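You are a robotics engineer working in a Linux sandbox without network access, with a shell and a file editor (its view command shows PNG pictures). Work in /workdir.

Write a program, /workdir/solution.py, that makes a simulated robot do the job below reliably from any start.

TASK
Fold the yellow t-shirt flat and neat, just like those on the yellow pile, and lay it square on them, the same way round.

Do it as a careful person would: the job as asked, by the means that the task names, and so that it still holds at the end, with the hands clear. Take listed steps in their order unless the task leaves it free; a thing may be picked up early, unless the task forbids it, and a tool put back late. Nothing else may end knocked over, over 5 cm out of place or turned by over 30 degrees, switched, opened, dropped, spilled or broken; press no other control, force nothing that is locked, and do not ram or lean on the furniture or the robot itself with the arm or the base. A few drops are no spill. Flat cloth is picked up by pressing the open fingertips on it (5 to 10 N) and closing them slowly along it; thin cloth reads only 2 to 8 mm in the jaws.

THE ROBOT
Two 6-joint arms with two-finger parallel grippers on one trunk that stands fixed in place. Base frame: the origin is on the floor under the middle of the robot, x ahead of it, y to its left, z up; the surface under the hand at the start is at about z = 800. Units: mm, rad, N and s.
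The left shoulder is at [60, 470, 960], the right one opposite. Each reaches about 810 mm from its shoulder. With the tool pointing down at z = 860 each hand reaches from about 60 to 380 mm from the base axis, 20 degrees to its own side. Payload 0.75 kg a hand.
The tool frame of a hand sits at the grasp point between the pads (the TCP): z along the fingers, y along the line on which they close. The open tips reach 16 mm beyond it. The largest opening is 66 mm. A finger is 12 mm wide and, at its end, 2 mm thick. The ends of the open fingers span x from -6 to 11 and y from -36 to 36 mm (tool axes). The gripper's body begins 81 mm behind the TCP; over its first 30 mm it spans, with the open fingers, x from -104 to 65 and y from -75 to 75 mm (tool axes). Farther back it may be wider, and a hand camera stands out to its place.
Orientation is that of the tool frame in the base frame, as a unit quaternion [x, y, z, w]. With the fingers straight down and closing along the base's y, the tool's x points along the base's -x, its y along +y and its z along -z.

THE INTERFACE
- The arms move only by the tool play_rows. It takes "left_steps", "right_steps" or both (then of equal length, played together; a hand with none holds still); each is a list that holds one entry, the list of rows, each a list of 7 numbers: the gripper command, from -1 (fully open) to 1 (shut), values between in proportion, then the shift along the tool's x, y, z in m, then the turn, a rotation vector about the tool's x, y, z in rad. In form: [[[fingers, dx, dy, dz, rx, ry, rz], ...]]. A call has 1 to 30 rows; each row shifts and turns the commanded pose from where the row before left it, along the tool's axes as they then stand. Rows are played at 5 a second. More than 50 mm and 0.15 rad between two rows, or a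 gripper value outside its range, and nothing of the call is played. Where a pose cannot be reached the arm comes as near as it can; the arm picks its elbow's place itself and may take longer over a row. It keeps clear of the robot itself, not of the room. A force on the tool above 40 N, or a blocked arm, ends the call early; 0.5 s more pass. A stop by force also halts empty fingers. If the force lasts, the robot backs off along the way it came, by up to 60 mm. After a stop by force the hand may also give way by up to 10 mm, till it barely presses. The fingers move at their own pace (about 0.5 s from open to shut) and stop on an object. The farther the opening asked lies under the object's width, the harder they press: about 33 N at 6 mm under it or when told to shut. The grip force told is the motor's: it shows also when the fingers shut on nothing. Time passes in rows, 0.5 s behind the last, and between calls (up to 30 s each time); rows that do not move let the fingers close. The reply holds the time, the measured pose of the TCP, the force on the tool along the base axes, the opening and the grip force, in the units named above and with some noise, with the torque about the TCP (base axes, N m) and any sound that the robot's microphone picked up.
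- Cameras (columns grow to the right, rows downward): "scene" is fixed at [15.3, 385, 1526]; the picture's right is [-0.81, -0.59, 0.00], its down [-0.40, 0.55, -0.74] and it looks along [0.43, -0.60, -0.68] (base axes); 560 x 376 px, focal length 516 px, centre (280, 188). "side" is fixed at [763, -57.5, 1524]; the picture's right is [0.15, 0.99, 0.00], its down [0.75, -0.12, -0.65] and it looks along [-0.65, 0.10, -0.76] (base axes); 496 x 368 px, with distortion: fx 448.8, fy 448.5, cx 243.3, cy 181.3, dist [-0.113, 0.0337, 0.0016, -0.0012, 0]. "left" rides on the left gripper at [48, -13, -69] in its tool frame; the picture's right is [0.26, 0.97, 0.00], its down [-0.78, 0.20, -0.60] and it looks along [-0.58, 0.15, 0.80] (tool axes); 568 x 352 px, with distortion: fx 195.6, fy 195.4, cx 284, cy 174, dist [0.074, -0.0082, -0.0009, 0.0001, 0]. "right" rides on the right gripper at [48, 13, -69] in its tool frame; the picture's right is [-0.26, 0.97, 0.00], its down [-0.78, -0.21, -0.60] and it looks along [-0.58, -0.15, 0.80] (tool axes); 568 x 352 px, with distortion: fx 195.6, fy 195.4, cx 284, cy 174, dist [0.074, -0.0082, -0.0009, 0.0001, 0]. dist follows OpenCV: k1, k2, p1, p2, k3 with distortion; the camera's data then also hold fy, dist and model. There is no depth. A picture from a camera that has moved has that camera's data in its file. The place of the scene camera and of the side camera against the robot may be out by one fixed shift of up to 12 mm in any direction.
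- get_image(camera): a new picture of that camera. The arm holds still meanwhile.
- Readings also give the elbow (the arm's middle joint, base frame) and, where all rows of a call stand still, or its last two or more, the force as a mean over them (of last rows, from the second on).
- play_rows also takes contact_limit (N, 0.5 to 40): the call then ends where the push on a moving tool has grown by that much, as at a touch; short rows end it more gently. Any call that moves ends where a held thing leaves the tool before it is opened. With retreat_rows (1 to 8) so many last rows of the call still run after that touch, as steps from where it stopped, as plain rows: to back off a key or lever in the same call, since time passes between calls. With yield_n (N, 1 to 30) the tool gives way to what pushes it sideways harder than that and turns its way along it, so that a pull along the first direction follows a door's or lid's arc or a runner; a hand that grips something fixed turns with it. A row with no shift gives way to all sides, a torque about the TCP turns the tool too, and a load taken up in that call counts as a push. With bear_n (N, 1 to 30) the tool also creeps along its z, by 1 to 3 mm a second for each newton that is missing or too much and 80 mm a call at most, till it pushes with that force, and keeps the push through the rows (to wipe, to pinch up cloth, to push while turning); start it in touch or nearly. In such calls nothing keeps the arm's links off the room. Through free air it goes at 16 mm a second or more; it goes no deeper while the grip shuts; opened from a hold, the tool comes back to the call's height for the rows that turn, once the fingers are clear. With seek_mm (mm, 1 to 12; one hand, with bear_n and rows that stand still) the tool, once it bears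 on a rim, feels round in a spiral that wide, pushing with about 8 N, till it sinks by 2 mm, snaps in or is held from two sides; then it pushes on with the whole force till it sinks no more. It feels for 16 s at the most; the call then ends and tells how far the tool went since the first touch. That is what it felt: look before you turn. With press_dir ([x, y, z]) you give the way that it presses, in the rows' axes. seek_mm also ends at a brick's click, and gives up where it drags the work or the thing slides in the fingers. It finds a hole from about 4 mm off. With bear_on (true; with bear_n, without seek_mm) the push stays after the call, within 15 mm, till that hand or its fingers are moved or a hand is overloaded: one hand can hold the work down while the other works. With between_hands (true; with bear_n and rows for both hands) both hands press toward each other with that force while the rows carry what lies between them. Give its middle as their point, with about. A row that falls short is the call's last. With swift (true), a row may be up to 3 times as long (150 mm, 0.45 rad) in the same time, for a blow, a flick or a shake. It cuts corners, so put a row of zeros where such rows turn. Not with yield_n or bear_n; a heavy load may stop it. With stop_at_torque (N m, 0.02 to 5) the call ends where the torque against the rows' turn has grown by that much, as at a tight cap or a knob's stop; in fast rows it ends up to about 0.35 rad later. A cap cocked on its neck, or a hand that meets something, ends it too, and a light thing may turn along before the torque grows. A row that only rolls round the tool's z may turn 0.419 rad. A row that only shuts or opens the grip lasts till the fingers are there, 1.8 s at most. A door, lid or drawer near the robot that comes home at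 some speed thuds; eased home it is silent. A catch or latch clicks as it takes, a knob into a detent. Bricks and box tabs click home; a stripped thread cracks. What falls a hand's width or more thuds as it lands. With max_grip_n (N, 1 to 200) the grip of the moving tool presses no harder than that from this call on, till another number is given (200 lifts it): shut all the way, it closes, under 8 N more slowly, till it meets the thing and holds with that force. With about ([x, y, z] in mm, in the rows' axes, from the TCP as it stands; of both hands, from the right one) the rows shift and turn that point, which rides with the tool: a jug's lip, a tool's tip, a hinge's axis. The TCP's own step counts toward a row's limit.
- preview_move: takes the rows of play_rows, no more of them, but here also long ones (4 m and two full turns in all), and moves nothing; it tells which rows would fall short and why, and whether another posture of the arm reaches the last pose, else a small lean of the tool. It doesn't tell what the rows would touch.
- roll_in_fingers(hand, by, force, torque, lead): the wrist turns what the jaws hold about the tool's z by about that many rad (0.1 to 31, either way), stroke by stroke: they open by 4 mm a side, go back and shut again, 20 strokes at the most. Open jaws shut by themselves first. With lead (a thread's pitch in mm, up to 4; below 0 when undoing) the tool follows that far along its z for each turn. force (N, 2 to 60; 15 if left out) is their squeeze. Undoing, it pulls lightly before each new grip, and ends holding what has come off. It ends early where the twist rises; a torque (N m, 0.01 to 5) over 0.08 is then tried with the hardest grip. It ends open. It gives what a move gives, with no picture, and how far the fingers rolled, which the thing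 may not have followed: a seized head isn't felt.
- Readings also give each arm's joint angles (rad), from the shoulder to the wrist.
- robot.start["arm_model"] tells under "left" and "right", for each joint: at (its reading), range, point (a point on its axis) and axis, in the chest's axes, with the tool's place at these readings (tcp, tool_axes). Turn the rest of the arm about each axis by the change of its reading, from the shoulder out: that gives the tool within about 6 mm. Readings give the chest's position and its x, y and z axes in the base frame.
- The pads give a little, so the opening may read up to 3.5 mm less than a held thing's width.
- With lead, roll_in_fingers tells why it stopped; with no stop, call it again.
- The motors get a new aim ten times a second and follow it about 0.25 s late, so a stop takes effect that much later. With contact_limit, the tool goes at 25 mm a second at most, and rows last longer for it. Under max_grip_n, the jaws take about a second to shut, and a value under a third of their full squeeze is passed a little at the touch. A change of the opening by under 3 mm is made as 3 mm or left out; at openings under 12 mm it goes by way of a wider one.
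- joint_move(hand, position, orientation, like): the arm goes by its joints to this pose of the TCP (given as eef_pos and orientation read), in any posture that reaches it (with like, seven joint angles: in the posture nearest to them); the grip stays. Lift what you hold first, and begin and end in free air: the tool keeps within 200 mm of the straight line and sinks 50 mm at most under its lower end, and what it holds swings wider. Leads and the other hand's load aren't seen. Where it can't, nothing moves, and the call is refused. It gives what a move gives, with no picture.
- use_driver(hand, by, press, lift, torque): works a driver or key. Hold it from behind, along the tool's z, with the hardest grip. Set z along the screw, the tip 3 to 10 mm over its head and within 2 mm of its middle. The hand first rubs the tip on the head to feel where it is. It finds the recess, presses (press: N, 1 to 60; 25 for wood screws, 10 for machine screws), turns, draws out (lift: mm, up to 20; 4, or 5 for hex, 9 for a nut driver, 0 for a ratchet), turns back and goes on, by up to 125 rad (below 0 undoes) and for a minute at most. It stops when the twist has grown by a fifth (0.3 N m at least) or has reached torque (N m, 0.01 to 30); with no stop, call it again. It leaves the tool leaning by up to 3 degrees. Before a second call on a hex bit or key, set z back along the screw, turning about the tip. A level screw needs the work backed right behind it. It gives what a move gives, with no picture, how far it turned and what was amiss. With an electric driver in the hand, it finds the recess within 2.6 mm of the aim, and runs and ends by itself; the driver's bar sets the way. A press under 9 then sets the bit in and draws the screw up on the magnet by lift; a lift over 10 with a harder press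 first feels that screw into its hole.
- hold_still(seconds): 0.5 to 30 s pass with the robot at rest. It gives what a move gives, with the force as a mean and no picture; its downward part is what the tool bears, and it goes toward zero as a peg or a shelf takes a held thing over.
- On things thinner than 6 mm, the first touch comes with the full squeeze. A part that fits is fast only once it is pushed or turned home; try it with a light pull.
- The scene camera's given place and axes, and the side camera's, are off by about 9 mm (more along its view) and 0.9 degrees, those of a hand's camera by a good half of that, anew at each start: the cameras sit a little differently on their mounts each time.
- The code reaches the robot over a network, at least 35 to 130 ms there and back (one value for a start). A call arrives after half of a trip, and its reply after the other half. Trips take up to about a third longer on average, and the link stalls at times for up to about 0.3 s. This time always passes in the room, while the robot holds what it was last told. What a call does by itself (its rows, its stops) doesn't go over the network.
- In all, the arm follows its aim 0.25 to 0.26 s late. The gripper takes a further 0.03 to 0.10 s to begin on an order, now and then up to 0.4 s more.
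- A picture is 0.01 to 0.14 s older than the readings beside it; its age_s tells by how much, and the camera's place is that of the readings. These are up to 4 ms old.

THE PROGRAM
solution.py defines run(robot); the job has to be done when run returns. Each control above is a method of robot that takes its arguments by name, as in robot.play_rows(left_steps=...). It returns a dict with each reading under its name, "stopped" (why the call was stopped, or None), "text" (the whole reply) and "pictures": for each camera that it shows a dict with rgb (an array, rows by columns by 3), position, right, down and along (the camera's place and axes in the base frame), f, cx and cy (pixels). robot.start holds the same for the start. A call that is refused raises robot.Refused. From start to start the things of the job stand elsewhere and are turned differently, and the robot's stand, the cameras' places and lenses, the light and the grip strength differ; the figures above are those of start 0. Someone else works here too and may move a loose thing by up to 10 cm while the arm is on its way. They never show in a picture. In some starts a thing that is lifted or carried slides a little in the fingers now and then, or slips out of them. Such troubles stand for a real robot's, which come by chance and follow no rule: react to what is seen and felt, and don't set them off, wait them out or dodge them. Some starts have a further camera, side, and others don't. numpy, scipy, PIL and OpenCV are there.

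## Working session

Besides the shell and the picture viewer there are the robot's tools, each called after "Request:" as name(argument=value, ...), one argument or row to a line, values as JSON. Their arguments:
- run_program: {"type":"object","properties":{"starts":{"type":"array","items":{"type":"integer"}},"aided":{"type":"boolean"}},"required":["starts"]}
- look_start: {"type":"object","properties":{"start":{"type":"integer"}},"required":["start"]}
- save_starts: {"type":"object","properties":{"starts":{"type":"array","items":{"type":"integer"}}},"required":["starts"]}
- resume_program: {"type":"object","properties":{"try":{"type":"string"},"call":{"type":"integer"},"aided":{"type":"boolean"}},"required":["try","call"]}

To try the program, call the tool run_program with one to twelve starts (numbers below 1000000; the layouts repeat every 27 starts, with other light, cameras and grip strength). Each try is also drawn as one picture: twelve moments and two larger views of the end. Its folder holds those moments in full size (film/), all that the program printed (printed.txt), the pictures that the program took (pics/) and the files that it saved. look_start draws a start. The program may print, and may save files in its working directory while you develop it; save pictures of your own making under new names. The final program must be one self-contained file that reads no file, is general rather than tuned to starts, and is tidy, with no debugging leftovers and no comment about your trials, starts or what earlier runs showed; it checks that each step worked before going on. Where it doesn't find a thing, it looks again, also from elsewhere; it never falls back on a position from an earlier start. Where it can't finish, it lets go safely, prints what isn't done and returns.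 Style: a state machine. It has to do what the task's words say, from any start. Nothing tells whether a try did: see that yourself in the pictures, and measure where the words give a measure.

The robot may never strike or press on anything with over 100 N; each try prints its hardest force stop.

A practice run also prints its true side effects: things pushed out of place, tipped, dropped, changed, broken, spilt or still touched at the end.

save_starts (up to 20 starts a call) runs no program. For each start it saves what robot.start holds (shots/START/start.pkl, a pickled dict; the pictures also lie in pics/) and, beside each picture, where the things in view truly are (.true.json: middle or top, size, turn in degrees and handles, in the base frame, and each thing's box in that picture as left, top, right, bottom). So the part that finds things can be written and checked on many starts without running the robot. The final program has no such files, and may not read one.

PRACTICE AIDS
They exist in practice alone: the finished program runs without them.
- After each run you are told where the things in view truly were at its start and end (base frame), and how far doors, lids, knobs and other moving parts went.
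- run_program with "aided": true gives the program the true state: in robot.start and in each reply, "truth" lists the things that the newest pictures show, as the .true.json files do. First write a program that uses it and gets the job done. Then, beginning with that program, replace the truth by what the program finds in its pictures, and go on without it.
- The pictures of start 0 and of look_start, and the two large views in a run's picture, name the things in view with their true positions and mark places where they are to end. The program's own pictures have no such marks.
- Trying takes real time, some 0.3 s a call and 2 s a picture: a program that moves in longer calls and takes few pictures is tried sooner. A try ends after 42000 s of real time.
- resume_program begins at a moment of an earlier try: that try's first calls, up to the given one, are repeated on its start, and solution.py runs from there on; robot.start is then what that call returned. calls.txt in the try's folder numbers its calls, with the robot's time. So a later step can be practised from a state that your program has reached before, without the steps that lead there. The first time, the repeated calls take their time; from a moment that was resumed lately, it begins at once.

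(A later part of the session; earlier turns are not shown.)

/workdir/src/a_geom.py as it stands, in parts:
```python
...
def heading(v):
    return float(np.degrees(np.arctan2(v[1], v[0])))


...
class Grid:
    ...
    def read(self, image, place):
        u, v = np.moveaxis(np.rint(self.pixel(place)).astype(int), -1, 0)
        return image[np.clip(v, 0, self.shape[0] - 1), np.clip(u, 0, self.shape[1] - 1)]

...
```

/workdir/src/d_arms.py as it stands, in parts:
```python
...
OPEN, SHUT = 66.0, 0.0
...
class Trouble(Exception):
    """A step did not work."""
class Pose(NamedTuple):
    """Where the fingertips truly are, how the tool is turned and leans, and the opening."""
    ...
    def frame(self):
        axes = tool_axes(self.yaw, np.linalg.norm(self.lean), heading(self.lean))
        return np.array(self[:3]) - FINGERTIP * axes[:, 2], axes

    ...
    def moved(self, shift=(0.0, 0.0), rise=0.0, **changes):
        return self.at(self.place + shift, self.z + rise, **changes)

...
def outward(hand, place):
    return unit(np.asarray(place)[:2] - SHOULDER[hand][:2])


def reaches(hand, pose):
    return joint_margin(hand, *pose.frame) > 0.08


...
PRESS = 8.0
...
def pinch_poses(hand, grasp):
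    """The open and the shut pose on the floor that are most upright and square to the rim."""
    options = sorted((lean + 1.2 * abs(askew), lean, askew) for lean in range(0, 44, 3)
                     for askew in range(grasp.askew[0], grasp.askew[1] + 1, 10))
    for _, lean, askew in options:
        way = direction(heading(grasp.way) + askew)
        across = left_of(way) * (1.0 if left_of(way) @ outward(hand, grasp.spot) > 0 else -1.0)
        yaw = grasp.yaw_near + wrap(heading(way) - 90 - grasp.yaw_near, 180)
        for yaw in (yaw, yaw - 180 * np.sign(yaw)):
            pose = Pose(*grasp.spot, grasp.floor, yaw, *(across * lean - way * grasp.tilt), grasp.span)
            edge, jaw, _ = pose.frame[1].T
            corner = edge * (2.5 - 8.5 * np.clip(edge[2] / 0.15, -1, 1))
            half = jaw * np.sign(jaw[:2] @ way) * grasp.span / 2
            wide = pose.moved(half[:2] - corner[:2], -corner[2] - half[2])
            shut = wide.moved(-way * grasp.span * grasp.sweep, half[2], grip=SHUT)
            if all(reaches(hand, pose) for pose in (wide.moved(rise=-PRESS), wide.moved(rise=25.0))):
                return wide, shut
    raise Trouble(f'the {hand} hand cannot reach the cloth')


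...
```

```bash
cd /workdir; cat src/b_view.py src/c_sight.py
```

```text
# ---------------------------------------------------------------- cameras

class View:
    """A picture from a hand's camera, with the pose that the motors told for it."""

    def __init__(self, hand, picture, place, axes):
        self.hand, self.picture, self.tool = hand, picture, axes
        self.lines = joint_lines(hand, place, axes)
        self.told = np.array(picture['position'], float), np.column_stack([picture[k] for k in ('right', 'down', 'along')])
        self.position, self.axes = self.told
        self.rgb = np.asarray(picture['rgb'], np.float32)

    def pose(self, errors):
        """The camera's pose under six joint offsets and the turn and shift of its mount."""
        position, rotation = displaced(self.lines, errors[:6], self.told[0] + self.tool @ errors[9:])
        return position, rotation @ turn(self.tool @ errors[6:9]) @ self.told[1]

    def project(self, points):
        x, y, z = np.moveaxis((points - self.position) @ self.axes, -1, 0)
        x, y = x / np.maximum(z, 1e-3), y / np.maximum(z, 1e-3)
        seen = (z > 1) & (x * x + y * y < 3.2)
        r2 = np.minimum(x * x + y * y, 4.0)
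        k1, k2, p1, p2, k3 = self.picture.get('dist', np.zeros(5))
        k = 1 + r2 * (k1 + r2 * (k2 + r2 * k3))
        x, y = x * k + 2 * p1 * x * y + p2 * (r2 + 2 * x * x), y * k + p1 * (r2 + 2 * y * y) + 2 * p2 * x * y
        u = self.picture['cx'] + self.picture['f'] * x
        v = self.picture['cy'] + self.picture.get('fy', self.picture['f']) * y
        return u, v, seen & (u >= 1) & (u <= self.rgb.shape[1] - 2) & (v >= 1) & (v <= self.rgb.shape[0] - 2)

    def flatten(self, image, grid, height=TABLE):
        """The image as it falls on a level plane, and where it does."""
        u, v, seen = self.project(np.dstack([grid.places, np.full(grid.shape, height)]))
        u, v = (np.where(seen, w, -9).astype(np.float32) for w in (u, v))
        return cv2.remap(image.astype(np.float32), u, v, cv2.INTER_LINEAR), seen

    def rays(self, places, height=TABLE):
        return (np.column_stack([places, np.full(len(places), height)]) - self.position) @ self.axes


def landing(position, axes, rays, height=TABLE):
    rays = rays @ axes.T
    return position[:2] + rays[:, :2] * (height - position[2]) / rays[:, 2:]


class Calibration:
    """The offsets of each arm's joints and camera, found by making pictures of the bench agree."""

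    SPREAD = np.array([1.0, 0.5, 0.5, 2.2, 1.8, 2.5, 0.35, 0.35, 0.35, 3.0, 3.0, 3.0])
    GRID = Grid(250, 830, -800, 480, 2.5)
    PATCH = 13

    def __init__(self):
        self.errors = {hand: np.zeros(12) for hand in HANDS}

    def correct(self, view):
        view.position, view.axes = view.pose(self.errors[view.hand])
        return view

    def true_pose(self, hand, place, axes):
        place, rotation = displaced(joint_lines(hand, place, axes), self.errors[hand][:6], place)
        return place, rotation @ axes

    def motor_pose(self, hand, place, axes):
        place, rotation = displaced(joint_lines(hand, place, axes), -self.errors[hand][:6], place)
        return place, rotation @ axes

    def texture(self, view):
        """The bench's grain and marks seen from above, without cloth and fingers."""
        smooth = cv2.GaussianBlur(view.rgb, (0, 0), 1.5) + 2
        foreign = (smooth[..., 2] < 0.53 * smooth[..., 1]) | (smooth.max(-1) < 70)
        foreign = morph(morph(foreign, cv2.MORPH_OPEN, 3), cv2.MORPH_DILATE, 6)
        tone = np.log(view.rgb[..., 1] + 5) + np.log(view.rgb[..., 2] + 5)
        flat, seen = view.flatten(np.dstack([tone, foreign]), self.GRID)
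        steep = np.linalg.norm(self.GRID.places - view.position[:2], axis=-1) < 1.7 * (view.position[2] - TABLE)
        good = (seen & steep & (flat[..., 1] < 0.01)).astype(np.float32)
        fine, coarse = (cv2.GaussianBlur(flat[..., 0] * good, (0, 0), s) / (cv2.GaussianBlur(good, (0, 0), s) + 1e-6)
                        for s in (1.0, 5.0))
        image = (np.tanh((fine - coarse) / 0.15) * good).astype(np.float32)
        inner = cv2.erode(good, np.ones((self.PATCH + 6,) * 2), borderValue=0).astype(np.uint8)
        marks = cv2.goodFeaturesToTrack(image, 50, 0.01, 11, mask=inner, blockSize=9)
        return image, inner, np.zeros((0, 2), int) if marks is None else marks[:, 0].astype(int)

    def match(self, first, second, reach):
        """Rows of (pixel in the first, pixel in the second, sharpness along both axes)."""
        half, rows = self.PATCH, []
        source, target = np.pad(first[0], half), np.pad(second[0], half + reach)
        for u, v in first[2]:
            if not second[1][v, u]:
                continue
            score = cv2.matchTemplate(target[v:v + 2 * (half + reach) + 1, u:u + 2 * (half + reach) + 1],
                                      source[v:v + 2 * half + 1, u:u + 2 * half + 1], cv2.TM_CCOEFF_NORMED)
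            _, best, _, (i, j) = cv2.minMaxLoc(score)
            if best < 0.6 or min(i, j) == 0 or max(i, j) == 2 * reach:
                continue
            before, after = np.array([score[j, i - 1], score[j - 1, i]]), np.array([score[j, i + 1], score[j + 1, i]])
            bend = 2 * best - before - after + 1e-5
            found = np.array([u + i - reach, v + j - reach]) + (after - before) / (2 * bend)
            rows.append([u, v, *found, *np.sqrt(np.minimum(bend, 0.08) / (1.1 - best))])
        return np.array(rows).reshape(-1, 6)

    def solve(self, views):
        """Fits the offsets; returns how many marks agree afterwards."""
        agreed = 0
        for reach, scales in ((24, (15, 6, 3)), (10, (4, 2)), (4, (1.5,))):
            textures = [self.texture(self.correct(view)) for view in views]
            links = []
            for a, b in np.ndindex(len(views), len(views)):
                rows = self.match(textures[a], textures[b], reach) if a != b else []
                if len(rows):
                    links.append((a, b, views[a].rays(self.GRID.place(rows[:, :2])),
                                  views[b].rays(self.GRID.place(rows[:, 2:4])), rows[:, :3:-1]))
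            if not links:
                return 0
            for scale in scales:
                agreed = self.adjust(views, links, scale)
        for view in views:
            self.correct(view)
        return agreed

    def adjust(self, views, links, scale):
        spread = np.tile(self.SPREAD, 2)

        def gaps(x):
            poses = [view.pose(x.reshape(2, 12)[HANDS.index(view.hand)]) for view in views]
            return np.vstack([(landing(*poses[a], p) - landing(*poses[b], q)) * w for a, b, p, q, w in links])

        x = np.concatenate([self.errors[hand] for hand in HANDS])
        gap = gaps(x)
        slope = np.stack([(gaps(x + 0.01 * step) - gap) / 0.01 for step in np.eye(24)], -1)
        change = np.zeros(24)
        for _ in range(12):
            miss = np.linalg.norm(gap + slope @ change, axis=1)
            weight = 1 / (1 + (miss / scale) ** 2) / (3 * scale)
            change = np.linalg.lstsq(np.vstack([(slope * weight[:, None, None]).reshape(-1, 24), np.diag(1 / spread)]),
                                     np.concatenate([-(gap * weight[:, None]).ravel(), -x / spread]), rcond=None)[0]
        self.errors = dict(zip(HANDS, (x + change).reshape(2, 12)))
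        return int((miss < 1.5).sum())


# ---------------------------------------------------------------- seeing cloth

class Sight:
    """What some views show together on a level plane: yellow cloth, the ink of its print and bare ground."""

    def __init__(self, views, grid, height=TABLE + 4):
        self.grid = grid
        total, share, inked = np.zeros((3, *grid.shape), np.float32)
        self.bare = np.zeros(grid.shape, bool)
        for view in views:
            yellow, ink, weight = self.classify(view, grid, height)
            total += weight
            share += weight * yellow
            inked += weight * ink
            self.bare |= (yellow < 0.15) & (weight > 0.1 * weight.max())
        self.seen = total > 0
        self.yellow = self.seen & (share > 0.5 * total) & ~self.bare
        self.ink = inked / (total + 1e-12)

    @staticmethod
    def classify(view, grid, height):
        """How yellow (0 to 1) each cell looks, how much darker than a fold's warm shade, and how sharply the view sees it."""
        tone = np.log(cv2.GaussianBlur(view.rgb, (0, 0), 0.6) + 8)
        redness, warmth = tone[..., 0] - tone[..., 1], tone[..., 1] - tone[..., 2]
        light = cv2.GaussianBlur(view.rgb.max(-1), (0, 0), 1.0)
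        dark = light < 0.45 * np.percentile(light, 85)
        fingers = morph(morph(dark, cv2.MORPH_OPEN, 3), cv2.MORPH_DILATE, 4)
        flat, seen = view.flatten(np.dstack([warmth - 1.5 * redness, tone @ (-1.0, 0.4, 0.27), fingers]), grid, height)
        seen &= flat[..., 2] < 0.01
        drop = view.position[2] - height
        distance = np.hypot(np.linalg.norm(grid.places - view.position[:2], axis=-1), drop)
        seen &= distance < 2.3 * drop
        if seen.sum() < 500:
            return np.zeros((3, *grid.shape), np.float32)
        index = flat[..., 0]
        wood = np.percentile(index[seen], 20)
        wood = np.median(index[seen & (index < wood + 0.12)])
        coloured = seen & (index > wood + 0.18)
        if coloured.sum() < 200:
            return np.zeros(grid.shape), np.zeros(grid.shape), seen * (drop / distance ** 2) ** 2
        cloth = np.percentile(index[coloured], 30)
        yellow = np.clip((index - wood) / (cloth - wood), 0, 1)
        return yellow, flat[..., 1] - np.median(flat[..., 1][coloured]), seen * (drop / distance ** 2) ** 2

    def patches(self, least=4000.0):
        """The patches of cloth larger than an area, the largest first."""
        mask = morph(morph(self.yellow, cv2.MORPH_CLOSE, 2), cv2.MORPH_OPEN, 2)
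        outlines, _ = cv2.findContours(mask.astype(np.uint8), cv2.RETR_EXTERNAL, cv2.CHAIN_APPROX_NONE)
        found = [Patch(self, self.grid.place(o[:, 0])) for o in outlines if cv2.contourArea(o) * self.grid.step ** 2 > least]
        return sorted(found, key=lambda patch: -patch.area)


class Box(NamedTuple):
    centre: np.ndarray
    along: np.ndarray
    length: float
    width: float

    def point(self, along=0.0, across=0.0):
        return self.centre + self.along * along + left_of(self.along) * across


class Patch:
    """The outline of a piece of cloth."""

    def __init__(self, sight, outline):
        self.sight, self.grid, self.outline = sight, sight.grid, outline
        self.mask = self.grid.fill(outline)
        self.points = self.grid.places[self.mask]
        self.area = len(self.points) * self.grid.step ** 2
        self.centre = self.points.mean(0)
        rim = morph(self.mask, cv2.MORPH_DILATE, 2) & ~self.mask
        self.hidden = max(float((~sight.seen[part]).mean()) for part in (rim, self.mask))

    def tip(self, way, near=None, within=np.inf):
        """The point of the outline that lies farthest along a direction."""
        ring = resampled(self.outline, 2.0)
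        if near is not None:
            gap = np.linalg.norm(ring - near, axis=1)
            ring = ring[gap <= max(within, gap.min())]
        reach = ring @ way
        close = (reach > reach.max() - 3) & (np.linalg.norm(ring - ring[np.argmax(reach)], axis=1) < 20)
        return ring[close].mean(0)

    def inner_tip(self, way, depth):
        """The point farthest along a direction that lies this deep inside the outline."""
        deep = cv2.distanceTransform(self.mask.astype(np.uint8), cv2.DIST_L2, 5) * self.grid.step >= depth
        points = self.grid.places[deep] if deep.any() else self.points
        return points[points @ way > (points @ way).max() - 2].mean(0)

    def end(self, way, place):
        """Where the cloth ends along a direction, on the line through a place."""
        line = self.points[np.abs((self.points - place) @ left_of(way)) < 6]
        return place + way * ((line - place) @ way).max(initial=0.0)

    def print_near(self, place, within):
        """The darkest spot of ink near a place, and how much it stands out from the cloth round it."""
        inner = (morph(self.mask, cv2.MORPH_ERODE, 4) & self.sight.seen).astype(np.float32)
        ink = np.clip(self.sight.ink, -0.1, 0.2) * inner
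        spot, wide = (cv2.GaussianBlur(ink, (0, 0), s / self.grid.step) / (cv2.GaussianBlur(inner, (0, 0), s / self.grid.step) + 0.1)
                      for s in (11.0, 40.0))
        near = np.linalg.norm(self.grid.places - place, axis=-1) < within
        _, strength, _, pixel = cv2.minMaxLoc((spot - wide) * near)
        return self.grid.place(pixel), strength

    def around(self, place, radius):
        return self.points[np.linalg.norm(self.points - place, axis=1) < radius]

    def box(self, way):
        """The smallest rectangle round the patch, its first axis being the one nearest to a direction."""
        angle = cv2.minAreaRect(self.outline.astype(np.float32))[2]
        along = direction(heading(way) + wrap(angle - heading(way), 90))
        axes = np.array([along, left_of(along)])
        low, high = (self.outline @ axes.T).min(0), (self.outline @ axes.T).max(0)
        return Box((low + high) / 2 @ axes, along, *(high - low))

    def flaps(self):
        """(end, outward direction, score) of the parts that stick out; those between two notches come first."""
        ring = resampled(self.outline, 3.0)
        hull = cv2.convexHull(ring.astype(np.float32))
        depth = np.array([cv2.pointPolygonTest(hull, point, True) for point in ring.tolist()])
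        around = np.arange(1, 34)
        found = []
        for i in np.flatnonzero(depth < 2.0):
            before, after = (i - around) % len(ring), (i + around) % len(ring)
            notches = np.array([before[np.argmax(depth[before] + around * 0.05)], after[np.argmax(depth[after] + around * 0.05)]])
            root, chord = ring[notches].mean(0), np.diff(ring[notches], axis=0)[0]
            way = unit([chord[1], -chord[0]])
            way *= np.sign(way @ (ring[i] - root) + 1e-9)
            part = ring[np.concatenate([before, after])]
            middle = part[np.argmin(np.abs((part - root) @ unit(chord)) + 1e3 * ((part - root) @ way < 0))]
            length = (middle - root) @ way
            found.append((middle, way, 3 * depth[notches].min() + 40 * length / (np.linalg.norm(chord) + 20)))
        flaps = []
        for flap in sorted(found, key=lambda flap: -flap[2]):
            if all(np.linalg.norm(flap[0] - other[0]) > 60 for other in flaps):
                flaps.append(flap)
        return flaps


def resampled(outline, step):
    """A closed outline, smoothed a little, with evenly spaced points."""
    ring = sum(np.roll(outline, shift, 0) for shift in range(-2, 3)) / 5
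    ring = np.vstack([ring, ring[:1]])
    run = np.concatenate([[0.0], np.cumsum(np.linalg.norm(np.diff(ring, axis=0), axis=1))])
    return np.column_stack([np.interp(np.arange(0, run[-1], step), run, column) for column in ring.T])


# One side of a flat t-shirt: along the seam from the hem, and outward from the seam.
BODY_WIDTH = 348.0
ARMPIT, CUFF_LOW, CUFF_TOP, SHOULDER_END = np.array([(288.0, 0.0), (287.0, 36.0), (374.0, 86.0), (432.0, 0.0)])
SIDE_LINE = np.vstack([np.linspace((60.0, 0.0), ARMPIT, 14), np.linspace(ARMPIT, CUFF_LOW, 5),
                       np.linspace(CUFF_LOW, CUFF_TOP, 9), np.linspace(CUFF_TOP, SHOULDER_END, 9)])
HEM_LINE = np.vstack([np.linspace((180.0, 0.0), (0.0, 0.0), 10), np.linspace((0.0, 0.0), (0.0, -BODY_WIDTH), 17),
                      np.linspace((0.0, -BODY_WIDTH), (180.0, -BODY_WIDTH), 10)])


class Side(NamedTuple):
    """A side seam with its sleeve, as found in an outline."""
    origin: np.ndarray
    along: np.ndarray
    out: np.ndarray
    misfit: float

    def place(self, local):
        return self.origin + np.asarray(local) @ np.array([self.along, self.out])

    def local(self, place):
        return (place - self.origin) @ np.array([self.along, self.out]).T

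    def opposite(self):
        return self._replace(origin=self.place((0.0, -BODY_WIDTH)), out=-self.out)


def find_sides(patch, line, anchor):
    """Where a line of the shirt's pattern lies on the outline, the best fit first.

    The anchor is a distance from the hem at which the line has 180 mm of straight seam behind it.
    """
    ring = resampled(patch.outline, 3.0)
    tree = cKDTree(ring)
    turning = np.sign(cv2.contourArea(ring.astype(np.float32), True))
    guesses = []
    for i in range(0, len(ring), 2):
        for way in (1, -1):
            along = unit(ring[i] - ring[(i - 60 * way) % len(ring)])
            side = Side(ring[i] - along * anchor, along, -left_of(along) * way * turning, 0.0)
            guesses.append(side._replace(misfit=np.minimum(tree.query(side.place(line))[0], 30).mean()))
    fitted = []
    for side in sorted(guesses, key=lambda side: side.misfit)[:16]:
        for _ in range(12):
            points = side.place(line)
            gap, nearest = tree.query(points)
            weight = 1 / (1 + (gap / 8) ** 2)
            mine, theirs = (np.average(p, 0, weight) for p in (points, ring[nearest]))
            m = ((points - mine) * weight[:, None]).T @ (ring[nearest] - theirs)
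            spin = turn(UP * heading([m[0, 0] + m[1, 1], m[0, 1] - m[1, 0]]))[:2, :2]
            side = Side(theirs + spin @ (side.origin - mine), spin @ side.along, spin @ side.out, np.sqrt((gap ** 2).mean()))
        fitted.append(side)
    sides = []
    for side in sorted(fitted, key=lambda side: side.misfit):
        if all(np.linalg.norm(side.place(CUFF_TOP) - other.place(CUFF_TOP)) > 60 for other in sides):
            sides.append(side)
    return sides


# ---------------------------------------------------------------- seeing the pile's board

BOARD_LENGTH, BOARD_WIDTH, BOARD_TOP = 310.0, 270.0, TABLE + 9


def find_board(views, grid):
    """The rectangle that has the board's grey-blue inside its rim and wood outside, and the share of the rim that shows so."""
    total, votes = np.zeros((2, *grid.shape), np.float32)
    for view in views:
        yellow, _, weight = Sight.classify(view, grid, BOARD_TOP)
        weight = weight * (yellow < 0.3)
        tone = np.log(cv2.GaussianBlur(view.rgb, (0, 0), 0.8) + 8)
        blue = view.flatten(tone[..., 2] - tone[..., 0], grid, BOARD_TOP)[0]
        if (weight > 0).sum() > 500:
            total += weight
            votes += weight * np.clip((blue - np.median(blue[weight > 0])) / 0.2 - 1, -1, 1)
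    votes /= total + 1e-12
    stencil = Grid(-220, 222, -220, 222, grid.step)
    middle = stencil.places.mean((0, 1))
    best = (-np.inf,)
    for angle in np.arange(-45.0, 45.0, 1.5):
        along = direction(angle)
        depth = np.minimum(BOARD_LENGTH / 2 - np.abs((stencil.places - middle) @ along),
                           BOARD_WIDTH / 2 - np.abs((stencil.places - middle) @ left_of(along)))
        rim = (np.clip(depth / 2, -1, 1) * (np.abs(depth) < 12)).astype(np.float32)
        _, score, _, pixel = cv2.minMaxLoc(cv2.filter2D(votes, -1, rim / np.abs(rim).sum(), borderType=cv2.BORDER_CONSTANT))
        best = max(best, (score, angle, pixel))
    return Box(grid.place(best[2]), direction(best[1]), BOARD_LENGTH, BOARD_WIDTH), best[0]
```

```bash
cd /workdir; cat dev/hooks.py dev/r5.py dev/d3.py tools/build.sh tools/dry.py; cat tools/seq.py tools/st.py; ls runs; ls runs/016_start9 | head -80
```

```text
# ================================================================ DEV ONLY
import pickle, time, os, traceback
np.set_printoptions(precision=1, suppress=True, linewidth=220)
DEV = dict(state='', n=0, t0=time.time(), calls=0)
def LOG(*a):
    with open('log.txt', 'a') as f: print(*a, file=f)
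_play, _view = Arms.play_rows, Arms.view
def play_rows(self, queue, pressing):
    t = self.reading['time_s']; DEV['calls'] += 1; err = None
    stop = None
    try: stop = _play(self, queue, pressing)
    except Trouble as e: err = e
    o = f"  #{DEV['calls']} rows={len(queue)} t={self.reading['time_s']} dt={self.reading['time_s']-t:.1f} wall={time.time()-DEV['t0']:.0f}"
    for h in HANDS:
        if queue[0][h] != queue[-1][h] or queue[-1][h].grip < 1:
            a = self.actual(h); g = queue[-1][h]
            o += f"\n      {h[0]} {np.array(g[:6]).round().astype(int).tolist()} err={np.subtract(a[:3], g[:3])} F={self.force(h)} open={a.grip}"
    extra = [l for l in self.reading['text'].split('\n') if not l.startswith(('time_s', 'left', 'right', 'chest', 'stops so far'))]
    LOG(o, extra or '', err or '', stop or '')
    if err: raise err
    if DEV.get('peek') and any(queue[-1][h].grip < 1 and queue[0][h] != queue[-1][h] for h in HANDS) and max(queue[-1][h].z for h in HANDS if queue[-1][h].grip < 1) > 800:
        peek(self, 'side' if 'side' in self.robot.start['pictures'] or DEV.get('side') else 'scene')
        for c in DEV.get('also', {}).get(DEV['state'], []): peek(self, c)
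    return stop
def view(self, hand):
    v = _view(self, hand); DEV['n'] += 1; DEV['calls'] += 1
    pickle.dump({'pic': v.picture, 'cam': hand, 'rep': {k: x for k, x in self.reading.items() if k != 'pictures'}}, open(f"v{DEV['n']:03d}_{DEV['state']}_{hand}.pkl", 'wb'))
    for t in self.reading.get('truth', []):
        if 'board' in t['name']: DEV['board'] = t
        if 'folded' in t['name']: DEV['top' if t['centre'][2] > 830 else 'low'] = t
    return v
Arms.play_rows, Arms.view = play_rows, view
def peek(arms, cam):
    r = arms.robot.get_image(camera=cam); p = r['pictures'][cam]; DEV['calls'] += 1
    arms.reading.update({k: v for k, v in r.items() if k != 'truth'})
    cv2.imwrite(f"k{DEV['calls']:03d}_{DEV['state']}_{cam}.png", p['rgb'][..., ::-1])
def save(job, state):
    d = {k: ('NT', type(v).__name__, tuple(v)) if hasattr(v, '_fields') else v for k, v in vars(job).items() if k != 'arms' and isinstance(v, (int, float, str, tuple, list, dict, np.ndarray))}
    if job.shirt is not None: d['shirt'] = ('PATCH', job.shirt.outline)
    d['has_side'] = 'side' in job.arms.robot.start['pictures'] or DEV.get('side', False)
    pickle.dump(dict(job=d, errors=job.arms.calibration.errors, aim=job.arms.aim, goal={h: tuple(p) for h, p in job.arms.goal.items()}, sense=job.arms.sense, state=state, calls=DEV['calls'], n=DEV['n'],
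                     key=[job.arms.reading[k] for k in ('time_s', 'left_eef_pos', 'right_eef_pos')]), open(f"s{DEV['calls']:03d}_{state}.pk", 'wb'))
    pickle.dump(job.arms.calibration.errors, open('cal.pk', 'wb'))
def restore(job):
    import glob
    r = job.arms.reading; best = None
    if r['time_s'] < 1: return None
    for f in sorted(glob.glob('/workdir/runs/*/s[0-9]*.pk')):
        D = pickle.load(open(f, 'rb')); k = D['key']
        e = abs(k[0]-r['time_s'])*.3+np.abs(np.subtract(k[1], r['left_eef_pos'])).sum()+np.abs(np.subtract(k[2], r['right_eef_pos'])).sum()
        if best is None or e < best[0]: best = e, f, D
    e, f, D = best; LOG('restored', f, e); print('restored', f, round(e, 1))
    for k, v in D['job'].items():
        if isinstance(v, tuple) and isinstance(v[0], str) and v[0] == 'NT': v = globals()[v[1]](*v[2])
        elif isinstance(v, tuple) and isinstance(v[0], str) and v[0] == 'PATCH':
            S = Sight([], Grid(150, 950, -850, 460, 2.0)); S.seen[:] = True; v = Patch(S, v[1])
        setattr(job, k, v)
    DEV['side'] = D['job'].get('has_side')
    job.arms.calibration.errors = D['errors']; job.arms.aim = D['aim']; job.arms.goal = {h: Pose(*p) for h, p in D['goal'].items()}
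    job.arms.sense = D.get('sense', job.arms.sense)
    DEV['calls'], DEV['n'] = D['calls'], D['n']
    return D['state']
def note(job, state):
    DEV['state'] = state; save(job, state); LOG('==', state, 'call', DEV['calls'], 't', job.arms.reading['time_s'])
    for t in job.arms.reading.get('truth', []):
        if t['name'] == 'yellow t-shirt': LOG('   truth', np.array(t['own_corners'], int).tolist(), 'neck', t['neck'], 'open', t['lies_open'])
def face_down(job):
    t = [t for t in job.arms.reading['truth'] if t['name'] == 'yellow t-shirt'][0]
    d = np.linalg.norm(np.array(t['own_corners'])[2:, :2] - job.side.place(CUFF_TOP), axis=1)
    return d[1] < d[0]
Job.face_down = face_down
def run(robot):
    job = Job(robot); start = int(os.getcwd().split('start')[-1].split('_')[0])
    job.lays = 0; job.twist = [50, 75][start % 2]
    state = restore(job) or 'calibrate'
    job.extra = 0; job.hem_y = 150.0; job.lag = 25.0; job.tilt = 18.0
    DEV['peek'] = True; DEV['also'] = {'stack': ['scene', 'left', 'right'], 'fold_near': ['scene']}
    while state != 'done' and job.lays < 5:
        note(job, state)
        try: new = getattr(job, state)()
        except Trouble as e:
            print(state, 'TROUBLE', e); LOG('TROUBLE', e); job.arms.queue.clear(); return
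        if state == 'assess': print(new, 'assess misfit %.1f area %d' % (job.side.misfit, job.shirt.area / 1000))
        if state in ('check_strip', 'check_pack', 'inspect'): print(state, job.box.centre, round(heading(job.box.along)), np.round(job.box[2:]))
        if state == 'fetch_pile': print('pile', job.pile.centre, heading(job.pile.along), job.pile[2:])
        state = new
    note(job, state)
half=np.array([(0,0),(288,0),(287,36),(374,86),(432,0),(480,-112),(470,-164)],float)
def shirt(o,ang,cut=None):
    full=np.vstack([half,(half*[1,-1]-[0,348])[::-1]])
    if cut: full[:,1]=np.maximum(full[:,1],-cut)
    a=g['direction'](ang); return patch(np.array(o)+full@np.array([a,-g['left_of'](a)]))
def step(J,name):
    g['DEV']['state']=name; t=J.arms.reading['time_s']; g['LOG']('==',name)
    try: getattr(J,name)()
    except g['Trouble'] as e: print('   TROUBLE',name,e); J.arms.queue.clear()
    return f"{name} {J.arms.reading['time_s']-t:.0f}"
for E,th in ((270,15),(320,-15),(370,0)):
    J=job(E); J.lag=25; J.tilt=18.; J.extra=0; J.face_down=lambda: J.lays>=1; J.hem_y=150.; o=[]; print(E)
    J.shirt=shirt((E+118,235),-90,282); o.append(step(J,'assess')); o.append(step(J,'lay_flat'))
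    o.append(step(J,'assess')); o.append(step(J,'fold_near'))
    f=max(E+235,540); y=J.hem_y; J.shirt=patch([(f,y),(f,y-475),(f-215,y-475),(f-215,y)]); o.append(step(J,'check_strip')); o.append(step(J,'fold_half'))
    Y=-470+np.sqrt(765**2-(f-215+22-60)**2)-50
    J.shirt=patch([(f,Y),(f,Y-222),(f-45,Y-240),(f-170,Y-240),(f-215,Y-222),(f-215,Y)]); o.append(step(J,'check_pack'))
    def fb(near,top=0):
        J.circle('right',near,1150.); a=g['direction'](th if near[1]<-400 else 0)
        J.board=g['Box'](np.array(near),a,310.,270.); J.pile=g['Box'](np.array(near),a,244.,215.); print('   board',np.round(near)); b=J.board; return patch([b.point(u*122,v*107) for u,v in ((1,1),(1,-1),(-1,-1),(-1,1))])
    J.find_pile=fb
    for n in ('fetch_pile','stack','inspect','put_back'): o.append(step(J,n))
    print(o,J.arms.reading['time_s'])
#!/bin/bash
cd /workdir; cat src/[a-y]_*.py dev/hooks.py dev/$1.py > solution.py; python3 -m py_compile solution.py && echo built
"""dry-run against a kinematic stub that serves stored pictures warped to the asked pose (flat world)"""
import sys, pickle, json, os, numpy as np
src=open('/workdir/solution.py').read()
g={}; exec(src,g); Rot=g['Rotation']
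class Stub:
    class Refused(Exception): pass
    def __init__(s):
        s.start=pickle.load(open('/workdir/shots/0/start.pkl','rb')); s.cur=dict(s.start); s.cur['text']=''; s.cur['stopped']=None
    def play_rows(s,**k):
        B={}
        for h in ('left','right'):
            q0=None
            p=np.array(s.cur[h+'_eef_pos'],float); R=Rot.from_quat(s.cur[h+'_orientation']).as_matrix(); rows=k[h+'_steps'][0]; n=len(rows); assert n<=30
            f=3 if k.get('swift') else 1
            for r in rows:
                assert np.linalg.norm(r[1:4])<=0.05*f and np.linalg.norm(r[4:])<=0.15*f and abs(r[0])<=1,r
                p=p+R@np.array(r[1:4])*1000; R=R@Rot.from_rotvec(r[4:]).as_matrix()
                q=g['joint_angles'](h,p,R); m=g['joint_margin'](h,p,R)
                if m<0.02: print('   !! margin',h,p.round(),round(m,2),g['DEV']['state'])
                elif q0 is not None and np.abs(q-q0).max()>0.7: print('   !! jump',h,p.round(),(q-q0).round(1),g['DEV']['state'])
                q0=q
                sp=[((0,50,-96),33),((0,-50,-96),33),((-85,0,-110),32),((48,0,-69),25),((0,0,-150),40),((0,0,-200),45),((0,0,-30),30)]
                b=[(p+R@np.array(c),rr) for c,rr in sp]; pts=g['joint_lines'](h,p,R)[1]; b+=[(pts[3]+(pts[2]-pts[3])*t,32) for t in (.2,.4,.6,.8)]
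                B.setdefault(h,[]).append(b)
                low=min((p+R@np.array(c))[2] for c in ((-104,30,-81),(-104,-30,-81),(65,25,-60),(65,-25,-60),(30,75,-81),(-30,75,-81),(30,-75,-81),(-30,-75,-81)))
                if low<804: print('   !! low body',h,p.round(),round(low),g['DEV']['state'])
            s.cur[h+'_eef_pos']=p; s.cur[h+'_orientation']=Rot.from_matrix(R).as_quat(); s.cur[h+'_opening']=max(4.5,33*(1-rows[-1][0]))
            s.cur[h+'_wrist_force']=[0,-7*g['SIDE'][h],0]
        gap=[min(np.linalg.norm(a-b)-ra-rb for a,ra in L for b,rb in Rr) for L,Rr in zip(B['left'],B['right'])]
        if min(gap)<32: print('   !! close',round(min(gap)),'row',int(np.argmin(gap)),'of',len(gap),g['DEV']['state'])
        s.cur['time_s']=round(s.cur['time_s']+n*.2+.6,1); return dict(s.cur)
    def get_image(s,camera): return dict(s.cur)
os.makedirs('/tmp/dry',exist_ok=True); os.chdir('/tmp/dry'); os.system('rm -f /tmp/dry/*')
def patch(poly):
    G=g['Grid'](200,950,-800,460,2.); S=g['Sight']([],G); S.seen[:]=True; S.yellow=G.fill(np.array(poly,float)); return S.patches()[0]
_S=g['Sight']; g['Sight']=lambda v,G,h=0: _S([],G)
def job(E):
    J=g['Job'](Stub()); J.edge=E; J.twist=45; J.lays=0; J.peak=150.; J.survey=lambda thorough=False: ([J.arms.to(s,480).wait().play() for s in [g['mirrored'](E-10,135,1165,0,3)]+[g['mirrored'](E+110,200,1115,-90,5)]*thorough],J.shirt)[1]
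    J.shirt_patches=lambda v:[J.shirt]; J.arms.view=lambda h: None
    return J
exec(open(sys.argv[1] if os.path.isabs(sys.argv[1]) else '/workdir/'+sys.argv[1]).read())
"""seq.py RUN starts|all states [res] [box]: ortho photos of each group of views made in these states"""
exec(open('/workdir/tools/st.py').read().split("if __name__")[0])
def groups(d,states):
    out=[]; last=None
    for f in sorted(glob.glob(d+'/v*.pkl')):
        st=os.path.basename(f)[5:].rsplit('_',1)[0]; t=pickle.load(open(f,'rb'))['rep']['time_s']
        if last is None or st!=last[0] or t-last[1]>5: out.append((st,[]))
        out[-1][1].append(f); last=st,t
    return [g for g in out if g[0] in states]
if __name__=='__main__':
    res=float(sys.argv[4]) if len(sys.argv)>4 else 2.; box=eval(sys.argv[5]) if len(sys.argv)>5 else (240,760,-380,320); G=Grid(*box,res); ims=[]; lab=[]
    for d in runs(sys.argv[1]):
        if sys.argv[2]!='all' and d.split('start')[1].split('_')[0] not in sys.argv[2].split(','): continue
        C=calib(d)
        for st,F in groups(d,sys.argv[3].split(',')):
            V=[C.correct(load(f)) for f in F]; im=photo(V,G); ticks(im,G)
            for p in Sight(V,G).patches()[:1]: draw(im,G,p.outline)
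            marks(im,G,F[-1]); ims.append(im); lab.append(d.split('/')[-1].replace('start','')+' '+st)
    sheet(ims,int(1800/G.shape[1]),'/workdir/view/a.png',lab)
"""st.py RUN state[,state] [res]: ortho photo of the last survey views made in these states"""
exec(open('/workdir/tools/dv.py').read())
def last_views(d,state,n=None):
    F=sorted(glob.glob(f'{d}/v*_{state}_*.pkl')); out=[]
    for f in F[::-1]:
        if out and abs(pickle.load(open(f,'rb'))['rep']['time_s']-pickle.load(open(out[-1],'rb'))['rep']['time_s'])>5: break
        out.append(f)
    return out[::-1]
def marks(im,G,f):
    for t in pickle.load(open(f,'rb'))['rep'].get('truth',[]):
        if t['name']=='yellow t-shirt':
            for p,n in zip(t['own_corners']+[t['neck']],['Hb','Ha','A','B','N']): dot(im,G,p,n)
if __name__=='__main__':
    res=float(sys.argv[3]) if len(sys.argv)>3 else 2.; G=Grid(220,820,-400,380,res); ims=[]; lab=[]
    for state in sys.argv[2].split(','):
        for d in runs(sys.argv[1]):
            F=last_views(d,state)
            if not F: continue
            C=calib(d); V=[C.correct(load(f)) for f in F]; im=photo(V,G); ticks(im,G)
            for p in Sight(V,G).patches()[:1]: draw(im,G,p.outline)
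            marks(im,G,F[-1]); ims.append(im); lab.append(d.split('/')[-1].replace('start','')+' '+state)
    sheet(ims,int(1600/G.shape[1]),'/workdir/view/a.png',lab)
002_start1
004_start0
005_start0
006_start0
006_start21
006_start4
007_start0
007_start1
007_start11
007_start13
007_start14
007_start2
007_start4
007_start5
007_start6
007_start7
007_start8
007_start9
008_start0
008_start1
008_start12
008_start19
008_start2
008_start3
008_start4
008_start7
009_start0
009_start1
009_start11
009_start18
009_start2
009_start4
009_start5
009_start7
010_start13
010_start14
010_start15
010_start16
010_start18
010_start19
010_start8
010_start9
011_start0
011_start1
011_start2
012_start0
012_start1
012_start2
012_start5
013_start9
014_start9
015_start9
016_start9
cal.pk
calls.txt
film
film.png
k095_fold_half_side.png
k097_fold_half_side.png
k101_fold_half_side.png
k128_stack_side.png
k129_stack_scene.png
k130_stack_left.png
k131_stack_right.png
k133_stack_side.png
k134_stack_scene.png
k135_stack_left.png
k136_stack_right.png
log.txt
pics
printed.txt
s091_fold_half.pk
s102_check_pack.pk
s108_fetch_pile.pk
s122_stack.pk
solution.py
v034_fold_half_left.pkl
v035_fold_half_right.pkl
v036_check_pack_left.pkl
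v037_check_pack_right.pkl
v038_check_pack_left.pkl
v039_check_pack_right.pkl
v040_fetch_pile_right.pkl
v041_fetch_pile_right.pkl
v042_fetch_pile_right.pkl
v043_fetch_pile_right.pkl
v044_fetch_pile_right.pkl
v045_fetch_pile_right.pkl
```

```bash
cd /workdir; export OMP_NUM_THREADS=1; python3 - <<'E'
s=open('src/d_arms.py').read()
old=s[s.index("        for yaw in (yaw, yaw - 180 * np.sign(yaw)):"):s.index("    raise Trouble(f'the {hand} hand cannot reach the cloth')")]
new='''        twist = yaw - heading(outward(hand, grasp.spot))
        pose = Pose(*grasp.spot, grasp.floor, yaw - 180 * np.sign(twist) * (abs(twist) > 150),
                    *(across * lean - way * grasp.tilt), grasp.span)
        edge, jaw, _ = pose.frame[1].T
        corner = edge * (2.5 - 8.5 * np.clip(edge[2] / 0.15, -1, 1))
        half = jaw * np.sign(jaw[:2] @ way) * grasp.span / 2
        wide = pose.moved(half[:2] - corner[:2], -corner[2] - half[2])
        shut = wide.moved(-way * grasp.span * grasp.sweep, half[2], grip=SHUT)
        if all(reaches(hand, pose) for pose in (wide.moved(rise=-PRESS), wide.moved(rise=25.0))):
            return wide, shut
'''
s=s.replace(old,new); open('src/d_arms.py','w').write(s)
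E
tools/build.sh r5; python3 tools/dry.py dev/d3.py; grep -A14 "== stack" /tmp/dry/log.txt | head -40; cat runs/016_start9/log.txt | tail -50
```

```text
built
270
   board [ 500. -560.]
   board [ 400. -217.]
   board [ 400. -217.]
   board [ 500. -560.]
['assess 1', 'lay_flat 15', 'assess 2', 'fold_near 11', 'check_strip 4', 'fold_half 13', 'check_pack 4', 'fetch_pile 22', 'stack 16', 'inspect 9', 'put_back 13'] 110.4
320
   board [ 500. -560.]
   board [ 430. -223.]
   board [ 430. -223.]
   board [ 500. -560.]
['assess 1', 'lay_flat 15', 'assess 2', 'fold_near 11', 'check_strip 4', 'fold_half 13', 'check_pack 4', 'fetch_pile 23', 'stack 16', 'inspect 9', 'put_back 13'] 112.6
370
   TROUBLE lay_flat the right hand cannot reach [ 818. -148.  945.]
   !! margin right [ 585. -198. 1204.] -1.0 assess
   board [ 500. -560.]
   board [ 480. -245.]
   TROUBLE stack the left hand cannot reach [ 531. -158.  911.]
   board [ 480. -245.]
   board [ 500. -560.]
['assess 1', 'lay_flat 8', 'assess 2', 'fold_near 11', 'check_strip 4', 'fold_half 13', 'check_pack 4', 'fetch_pile 21', 'stack 11', 'inspect 9', 'put_back 13'] 96.4
== stack
  #31 rows=9 t=75.0 dt=2.4 wall=1
      l [332, -31, 853, -45, 13, 13] err=[-0.4 -0.8 -2.5] F=[ 0. -7.  0.] open=50.0
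      r [543, -21, 856, 45, 2, 28] err=[3.1 0.8 2. ] F=[0. 7. 0.] open=50.0 ['']  
  #32 rows=10 t=77.6 dt=2.6 wall=1
      l [348, -10, 792, -45, 13, 13] err=[-0.7 -0.4 -2.6] F=[ 0. -7.  0.] open=4.5
      r [523, -6, 796, 45, 2, 28] err=[ 0.9 -1.  -2.6] F=[0. 7. 0.] open=4.5 ['']  
   spots {'left': array([347., -12.]), 'right': array([517., -12.])}
  #33 rows=26 t=83.4 dt=5.8 wall=1
      l [260, -129, 1088, -90, 0, -40] err=[-0.5 -1.5  1. ] F=[ 0. -7.  0.] open=4.5
      r [260, -305, 1088, -90, 0, 15] err=[-1.4 -1.3  0.5] F=[0. 7. 0.] open=4.5 ['']  
  #34 rows=14 t=86.8 dt=3.4 wall=1
      l [480, -129, 888, -45, 0, -58] err=[ 2.1  1.1 -2.9] F=[ 0. -7.  0.] open=4.5
      r [480, -305, 888, -135, -13, 15] err=[ 2.2 -0.3  0. ] F=[0. 7. 0.] open=4.5 ['']  
  #35 rows=6 t=88.6 dt=1.8 wall=2
--
== stack
  #73 rows=9 t=76.4 dt=2.4 wall=3
      l [352, -41, 854, -45, 17, 8] err=[-0.4 -0.8 -2.5] F=[ 0. -7.  0.] open=50.0
      r [557, -27, 857, 45, 4, 30] err=[ 1.2 -0.9 -2.5] F=[0. 7. 0.] open=50.0 ['']  
  #74 rows=10 t=79.0 dt=2.6 wall=3
      l [368, -21, 793, -45, 17, 8] err=[-0.8 -0.4 -2.6] F=[ 0. -7.  0.] open=4.5
      r [537, -12, 796, 45, 4, 30] err=[ 1.  -1.2 -2.6] F=[0. 7. 0.] open=4.5 ['']  
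   spots {'left': array([363., -18.]), 'right': array([531., -18.])}
  #75 rows=26 t=84.8 dt=5.8 wall=3
      l [290, -136, 1088, -90, 0, -40] err=[-0.6 -1.3  1.1] F=[ 0. -7.  0.] open=4.5
      r [290, -310, 1088, -90, 0, 15] err=[-1.8 -1.3  1.4] F=[0. 7. 0.] open=4.5 ['']  
  #76 rows=16 t=88.6 dt=3.8 wall=3
      l [510, -136, 888, -45, 10, -71] err=[ 2.2  1.8 -3.7] F=[ 0. -7.  0.] open=4.5
      r [510, -310, 888, -135, -13, 15] err=[ 2.2 -0.4  0.2] F=[0. 7. 0.] open=4.5 ['']  
  #77 rows=6 t=90.4 dt=1.8 wall=3
--
== stack
  #112 rows=9 t=66.6 dt=2.4 wall=5
      l [404, -65, 856, -45, 25, 0] err=[ 0.3 -3.   1.3] F=[ 0. -7.  0.] open=50.0
      r [607, -49, 858, 45, 11, 36] err=[ 1.3 -1.2 -2.5] F=[0. 7. 0.] open=50.0 ['']  
  #113 rows=10 t=69.2 dt=2.6 wall=5
      l [420, -45, 795, -45, 25, 0] err=[-1.  -0.6 -2.6] F=[ 0. -7.  0.] open=4.5
      r [586, -34, 798, 45, 11, 36] err=[ 1.  -1.6 -2.7] F=[0. 7. 0.] open=4.5 ['']  
   spots {'left': array([413., -40.]), 'right': array([581., -40.])}
      l [258, 135, 1165, 0, 2, -3] err=[-2.8 -0.9  2.7] F=[-1.2  0.  -2.4] open=66.0
      r [258, -135, 1165, 0, 2, 3] err=[-0.3  1.9  0.5] F=[-3.3 -3.6 -3.8] open=66.0  
  #106 rows=7 t=135.9 dt=2.4 wall=213
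      l [378, 200, 1115, -90, 4, -3] err=[-1.4 -3.1  1.9] F=[ 0.8 -0.7  2.2] open=66.0
      r [378, -200, 1115, 90, 4, 3] err=[ 1.  -1.7  2. ] F=[0.1 0.8 0.6] open=66.0  
== fetch_pile call 108 t 135.9
   truth [[378, -21, 804], [492, -44, 809], [396, 58, 807], [475, 52, 814]] neck [400.0, -41.0, 802.0] open 0.28
  #109 rows=13 t=139.8 dt=3.9 wall=222
      l [288, 440, 1100, 0, 0, 0] err=[-2.2 -1.4 -4.2] F=[ 3.6 -0.5  2.2] open=66.0
      r [390, -560, 1150, 0, 0, 0] err=[-0.6 -0.9 -5.2] F=[-1.9  0.8 -2.1] open=66.0  
  #111 rows=7 t=141.9 dt=2.1 wall=227
      r [510, -635, 1150, 90, 9, -3] err=[-0.3 -1.8 -4.6] F=[-4.5  1.2 -3.7] open=66.0  
  #113 rows=12 t=145.0 dt=3.1 wall=233
      r [510, -525, 1150, -80, 4, 0] err=[ 1.6 -2.1 -2.2] F=[-0.9 -0.4 -0.7] open=66.0  
   board [ 480. -588.] 10.5 0.8289231657981873 [481.0, -589.0, 804.0] -80.0
  #115 rows=28 t=152.8 dt=7.8 wall=254
      r [411, -382, 808, -90, 0, 0] err=[ 0.   3.4 -1.9] F=[ 3.   0.6 -1.6] open=66.0  
  #116 rows=2 t=153.8 dt=1.0 wall=257
      r [411, -382, 930, -90, 0, 0] err=[-0.1  1.1  1.3] F=[-0.6 -0.2 -1.7] open=66.0  
  #117 rows=7 t=155.8 dt=2.0 wall=260
      r [290, -219, 1150, 0, 0, 0] err=[ 0.4 -1.  -1.1] F=[-2.  -1.5 -3. ] open=66.0  
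  #119 rows=7 t=157.9 dt=2.1 wall=264
      r [410, -294, 1150, 90, 0, 0] err=[ 3.3 -0.5  2.6] F=[-3.1 -1.1 -2.8] open=66.0  
  #121 rows=12 t=161.1 dt=3.2 wall=271
      r [410, -184, 1150, -80, 3, 3] err=[2.7 0.8 1. ] F=[-4.4 -3.2 -3.7] open=66.0  
   board [ 400. -217.] -1.5000000000000002 0.7920112013816833 [403.0, -218.0, 804.0] -91.0
== stack call 122 t 161.1
   truth [[378, -21, 804], [492, -44, 809], [396, 58, 807], [475, 52, 814]] neck [400.0, -41.0, 802.0] open 0.28
  #123 rows=8 t=164.9 dt=3.8 wall=280
      l [331, -36, 849, -2, 36, -1] err=[-1.4  1.8 -3.1] F=[-2.1  5.1  0.3] open=45.8
      r [517, -38, 846, 28, 11, 6] err=[ 3.5  5.9 18.8] F=[2.3 2.1 1.2] open=46.0  
  #124 rows=10 t=168.0 dt=3.1 wall=337
      l [330, -18, 796, -2, 36, -1] err=[  2.3 -12.9  16.5] F=[ 2.8 -5.2 14.2] open=0.0
      r [507, -27, 793, 28, 11, 6] err=[ 8.   2.3 15.1] F=[ 2.9  0.1 14.3] open=3.6  
  #125 rows=2 t=169.0 dt=1.0 wall=358
      l [331, -34, 849, -2, 36, -1] err=[-2.2 -3.2  0.6] F=[ 0.   4.7 -0.6] open=55.6
      r [507, -27, 793, 28, 11, 6] err=[ 8.   2.4 15.1] F=[ 2.1  0.1 14.8] open=3.6  
  #126 rows=10 t=171.7 dt=2.7 wall=413
      l [330, -12, 796, -2, 36, -1] err=[ -0.8 -11.1  15.5] F=[ 1.6 -7.  13.4] open=6.2
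      r [507, -27, 793, 28, 11, 6] err=[ 8.1  2.4 15.1] F=[ 2.1  0.1 14.9] open=3.6  
  #127 rows=27 t=177.7 dt=6.0 wall=534
      l [256, -123, 1090, -88, 2, -40] err=[-2.9 -2.3  0.3] F=[-2.3  5.9 -2.8] open=2.6
      r [256, -301, 1090, -88, 0, 0] err=[-0.5  1.4  0.5] F=[2.7 1.9 0.3] open=3.4  
  #132 rows=12 t=181.2 dt=3.5 wall=621
      l [476, -123, 896, -88, 5, -45] err=[-2.  -3.9 -0.2] F=[-3.2  3.2  1.4] open=2.6
      r [476, -301, 896, -118, 0, 0] err=[-0.6  1.   0.2] F=[-3.3 -0.7  0.8] open=3.4  
  #137 rows=5 t=183.9 dt=2.7 wall=673
      l [506, -123, 984, -88, 12, -55] err=[ -4.2  -0.3 -68.7] F=[ 1.6 -1.8 -0.1] open=29.6
      r [506, -301, 984, -118, 0, 0] err=[1.1 4.1 1. ] F=[1.8 1.1 1.2] open=30.4 ['stopped in row 5 (left hand): the arm was blocked; the commanded pose is now the measured one'] stopped in row 5 (left hand): the arm was blocked; the commanded pose is now the measured one
TROUBLE stopped in row 5 (left hand): the arm was blocked; the commanded pose is now the measured one
```

Request:
resume_program(
  try="runs/016_start9",
  call=122,
  aided=true,
)

```text
start 9: the program ran to its end; ended at 174 s after 6 calls; force stops 0; side effects: shirt board was pushed out of place; fern tee is still touched; picture: runs/017_start9/film.png
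truly, at the start (base frame, mm): yellow t-shirt middle [521.0, -68.0, 832.0], its own corners (two of the hem, then the upper outer ends) [[493.0, -14.0, 801.0], [546.0, -58.0, 801.0], [525.0, -174.0, 804.0], [489.0, -100.0, 801.0]], the middle of its top edge [490.0, -87.0, 859.0], 18% lying open
truly, at the end (base frame, mm): yellow t-shirt middle [425.0, 81.0, 811.0], its own corners (two of the hem, then the upper outer ends) [[377.0, -21.0, 804.0], [495.0, -39.0, 805.0], [397.0, 60.0, 807.0], [475.0, 53.0, 813.0]], the middle of its top edge [401.0, -38.0, 802.0], 26% lying open; folded yellow t-shirt middle [404.0, -211.0, 840.0], turned -90.0 degrees; folded yellow t-shirt middle [402.0, -220.0, 819.0], turned -92.0 degrees; shirt board middle [403.0, -218.0, 804.0], turned -91.0 degrees; watercolour middle [870.0, 30.0, 800.0], turned 92.0 degrees; hair dryer switch middle [868.0, 262.0, 851.0], turned to -12.0 degrees (shut -12.0, open 12.0)
truly, parts that move: hair dryer switch turns from -12 (shut) to 12 (open) degrees: -12 at the start, -12 to -12 on the way, -12 at the end; staple gun lever turns from 0 (shut) to 22 (open) degrees: -0 at the start, -0 to -0 on the way, -0 at the end
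restored /workdir/runs/016_start9/s122_stack.pk 0.5
stack TROUBLE the fingers catch no cloth
```

```bash
cd /workdir; cat runs/017_start9/log.txt; ls runs/017_start9 runs/017_start9/film runs/017_start9/pics | head -60
```

```text
restored /workdir/runs/016_start9/s122_stack.pk 0.5300000000001972
== stack call 122 t 161.2
   truth [[378, -21, 804], [492, -44, 809], [396, 58, 807], [475, 52, 814]] neck [400.0, -41.0, 802.0] open 0.28
  #123 rows=9 t=164.4 dt=3.2 wall=314
      l [316, -29, 853, -47, 13, 12] err=[ 0.9 -4.6  5.3] F=[-1.4  2.2  0. ] open=48.9
      r [532, -25, 856, 43, 1, 25] err=[ 2.   2.4 10.9] F=[4.2 2.5 0.6] open=49.9   
  #124 rows=10 t=167.0 dt=2.6 wall=358
      l [332, -9, 792, -47, 13, 12] err=[ -8.8 -14.2  11.8] F=[-1.6 -7.4 14.2] open=0.0
      r [513, -9, 795, 43, 1, 25] err=[13.1 -2.7 11.9] F=[ 5.  -0.3 12.8] open=2.9   
  #125 rows=2 t=168.0 dt=1.0 wall=381
      l [317, -27, 854, -47, 13, 12] err=[-0.9 -6.7  4. ] F=[-3.2  7.2 -0.8] open=59.5
      r [513, -9, 795, 43, 1, 25] err=[12.8 -1.8 12. ] F=[ 4.5 -0.8 13. ] open=2.9   
  #126 rows=10 t=170.6 dt=2.6 wall=442
      l [337, -4, 792, -47, 13, 12] err=[-24.2 -21.2  11. ] F=[ -5.7 -14.2  12.9] open=0.0
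      r [513, -9, 795, 43, 1, 25] err=[12.4 -1.4 12. ] F=[ 5.3  0.  10.8] open=2.9   
  #127 rows=2 t=171.6 dt=1.0 wall=467
      l [320, -24, 855, -47, 13, 12] err=[-1.3 -2.3 -0.1] F=[-2.8  7.5 -0.3] open=66.0
      r [513, -9, 795, 43, 1, 25] err=[11.9 -1.2 12. ] F=[ 3.8 -1.5 10.9] open=2.9   
  #128 rows=10 t=174.2 dt=2.6 wall=526
      l [343, 1, 792, -47, 13, 12] err=[ -8.9 -12.9  11.7] F=[-2.6 -3.8 16.5] open=0.0
      r [513, -9, 795, 43, 1, 25] err=[11.6 -1.1 12. ] F=[ 4.   0.  10.8] open=2.9   
TROUBLE the fingers catch no cloth
runs/017_start9:
cal.pk
calls.txt
film
film.png
log.txt
pics
printed.txt
s122_stack.pk
solution.py

runs/017_start9/film:
00_117s.png
01_125s.png
02_125s.png
03_132s.png
04_140s.png
05_140s.png
06_153s.png
07_153s.png
08_161s.png
09_171s.png
10_171s.png
11_174s.png

runs/017_start9/pics:
149_right.json
149_right.png
```

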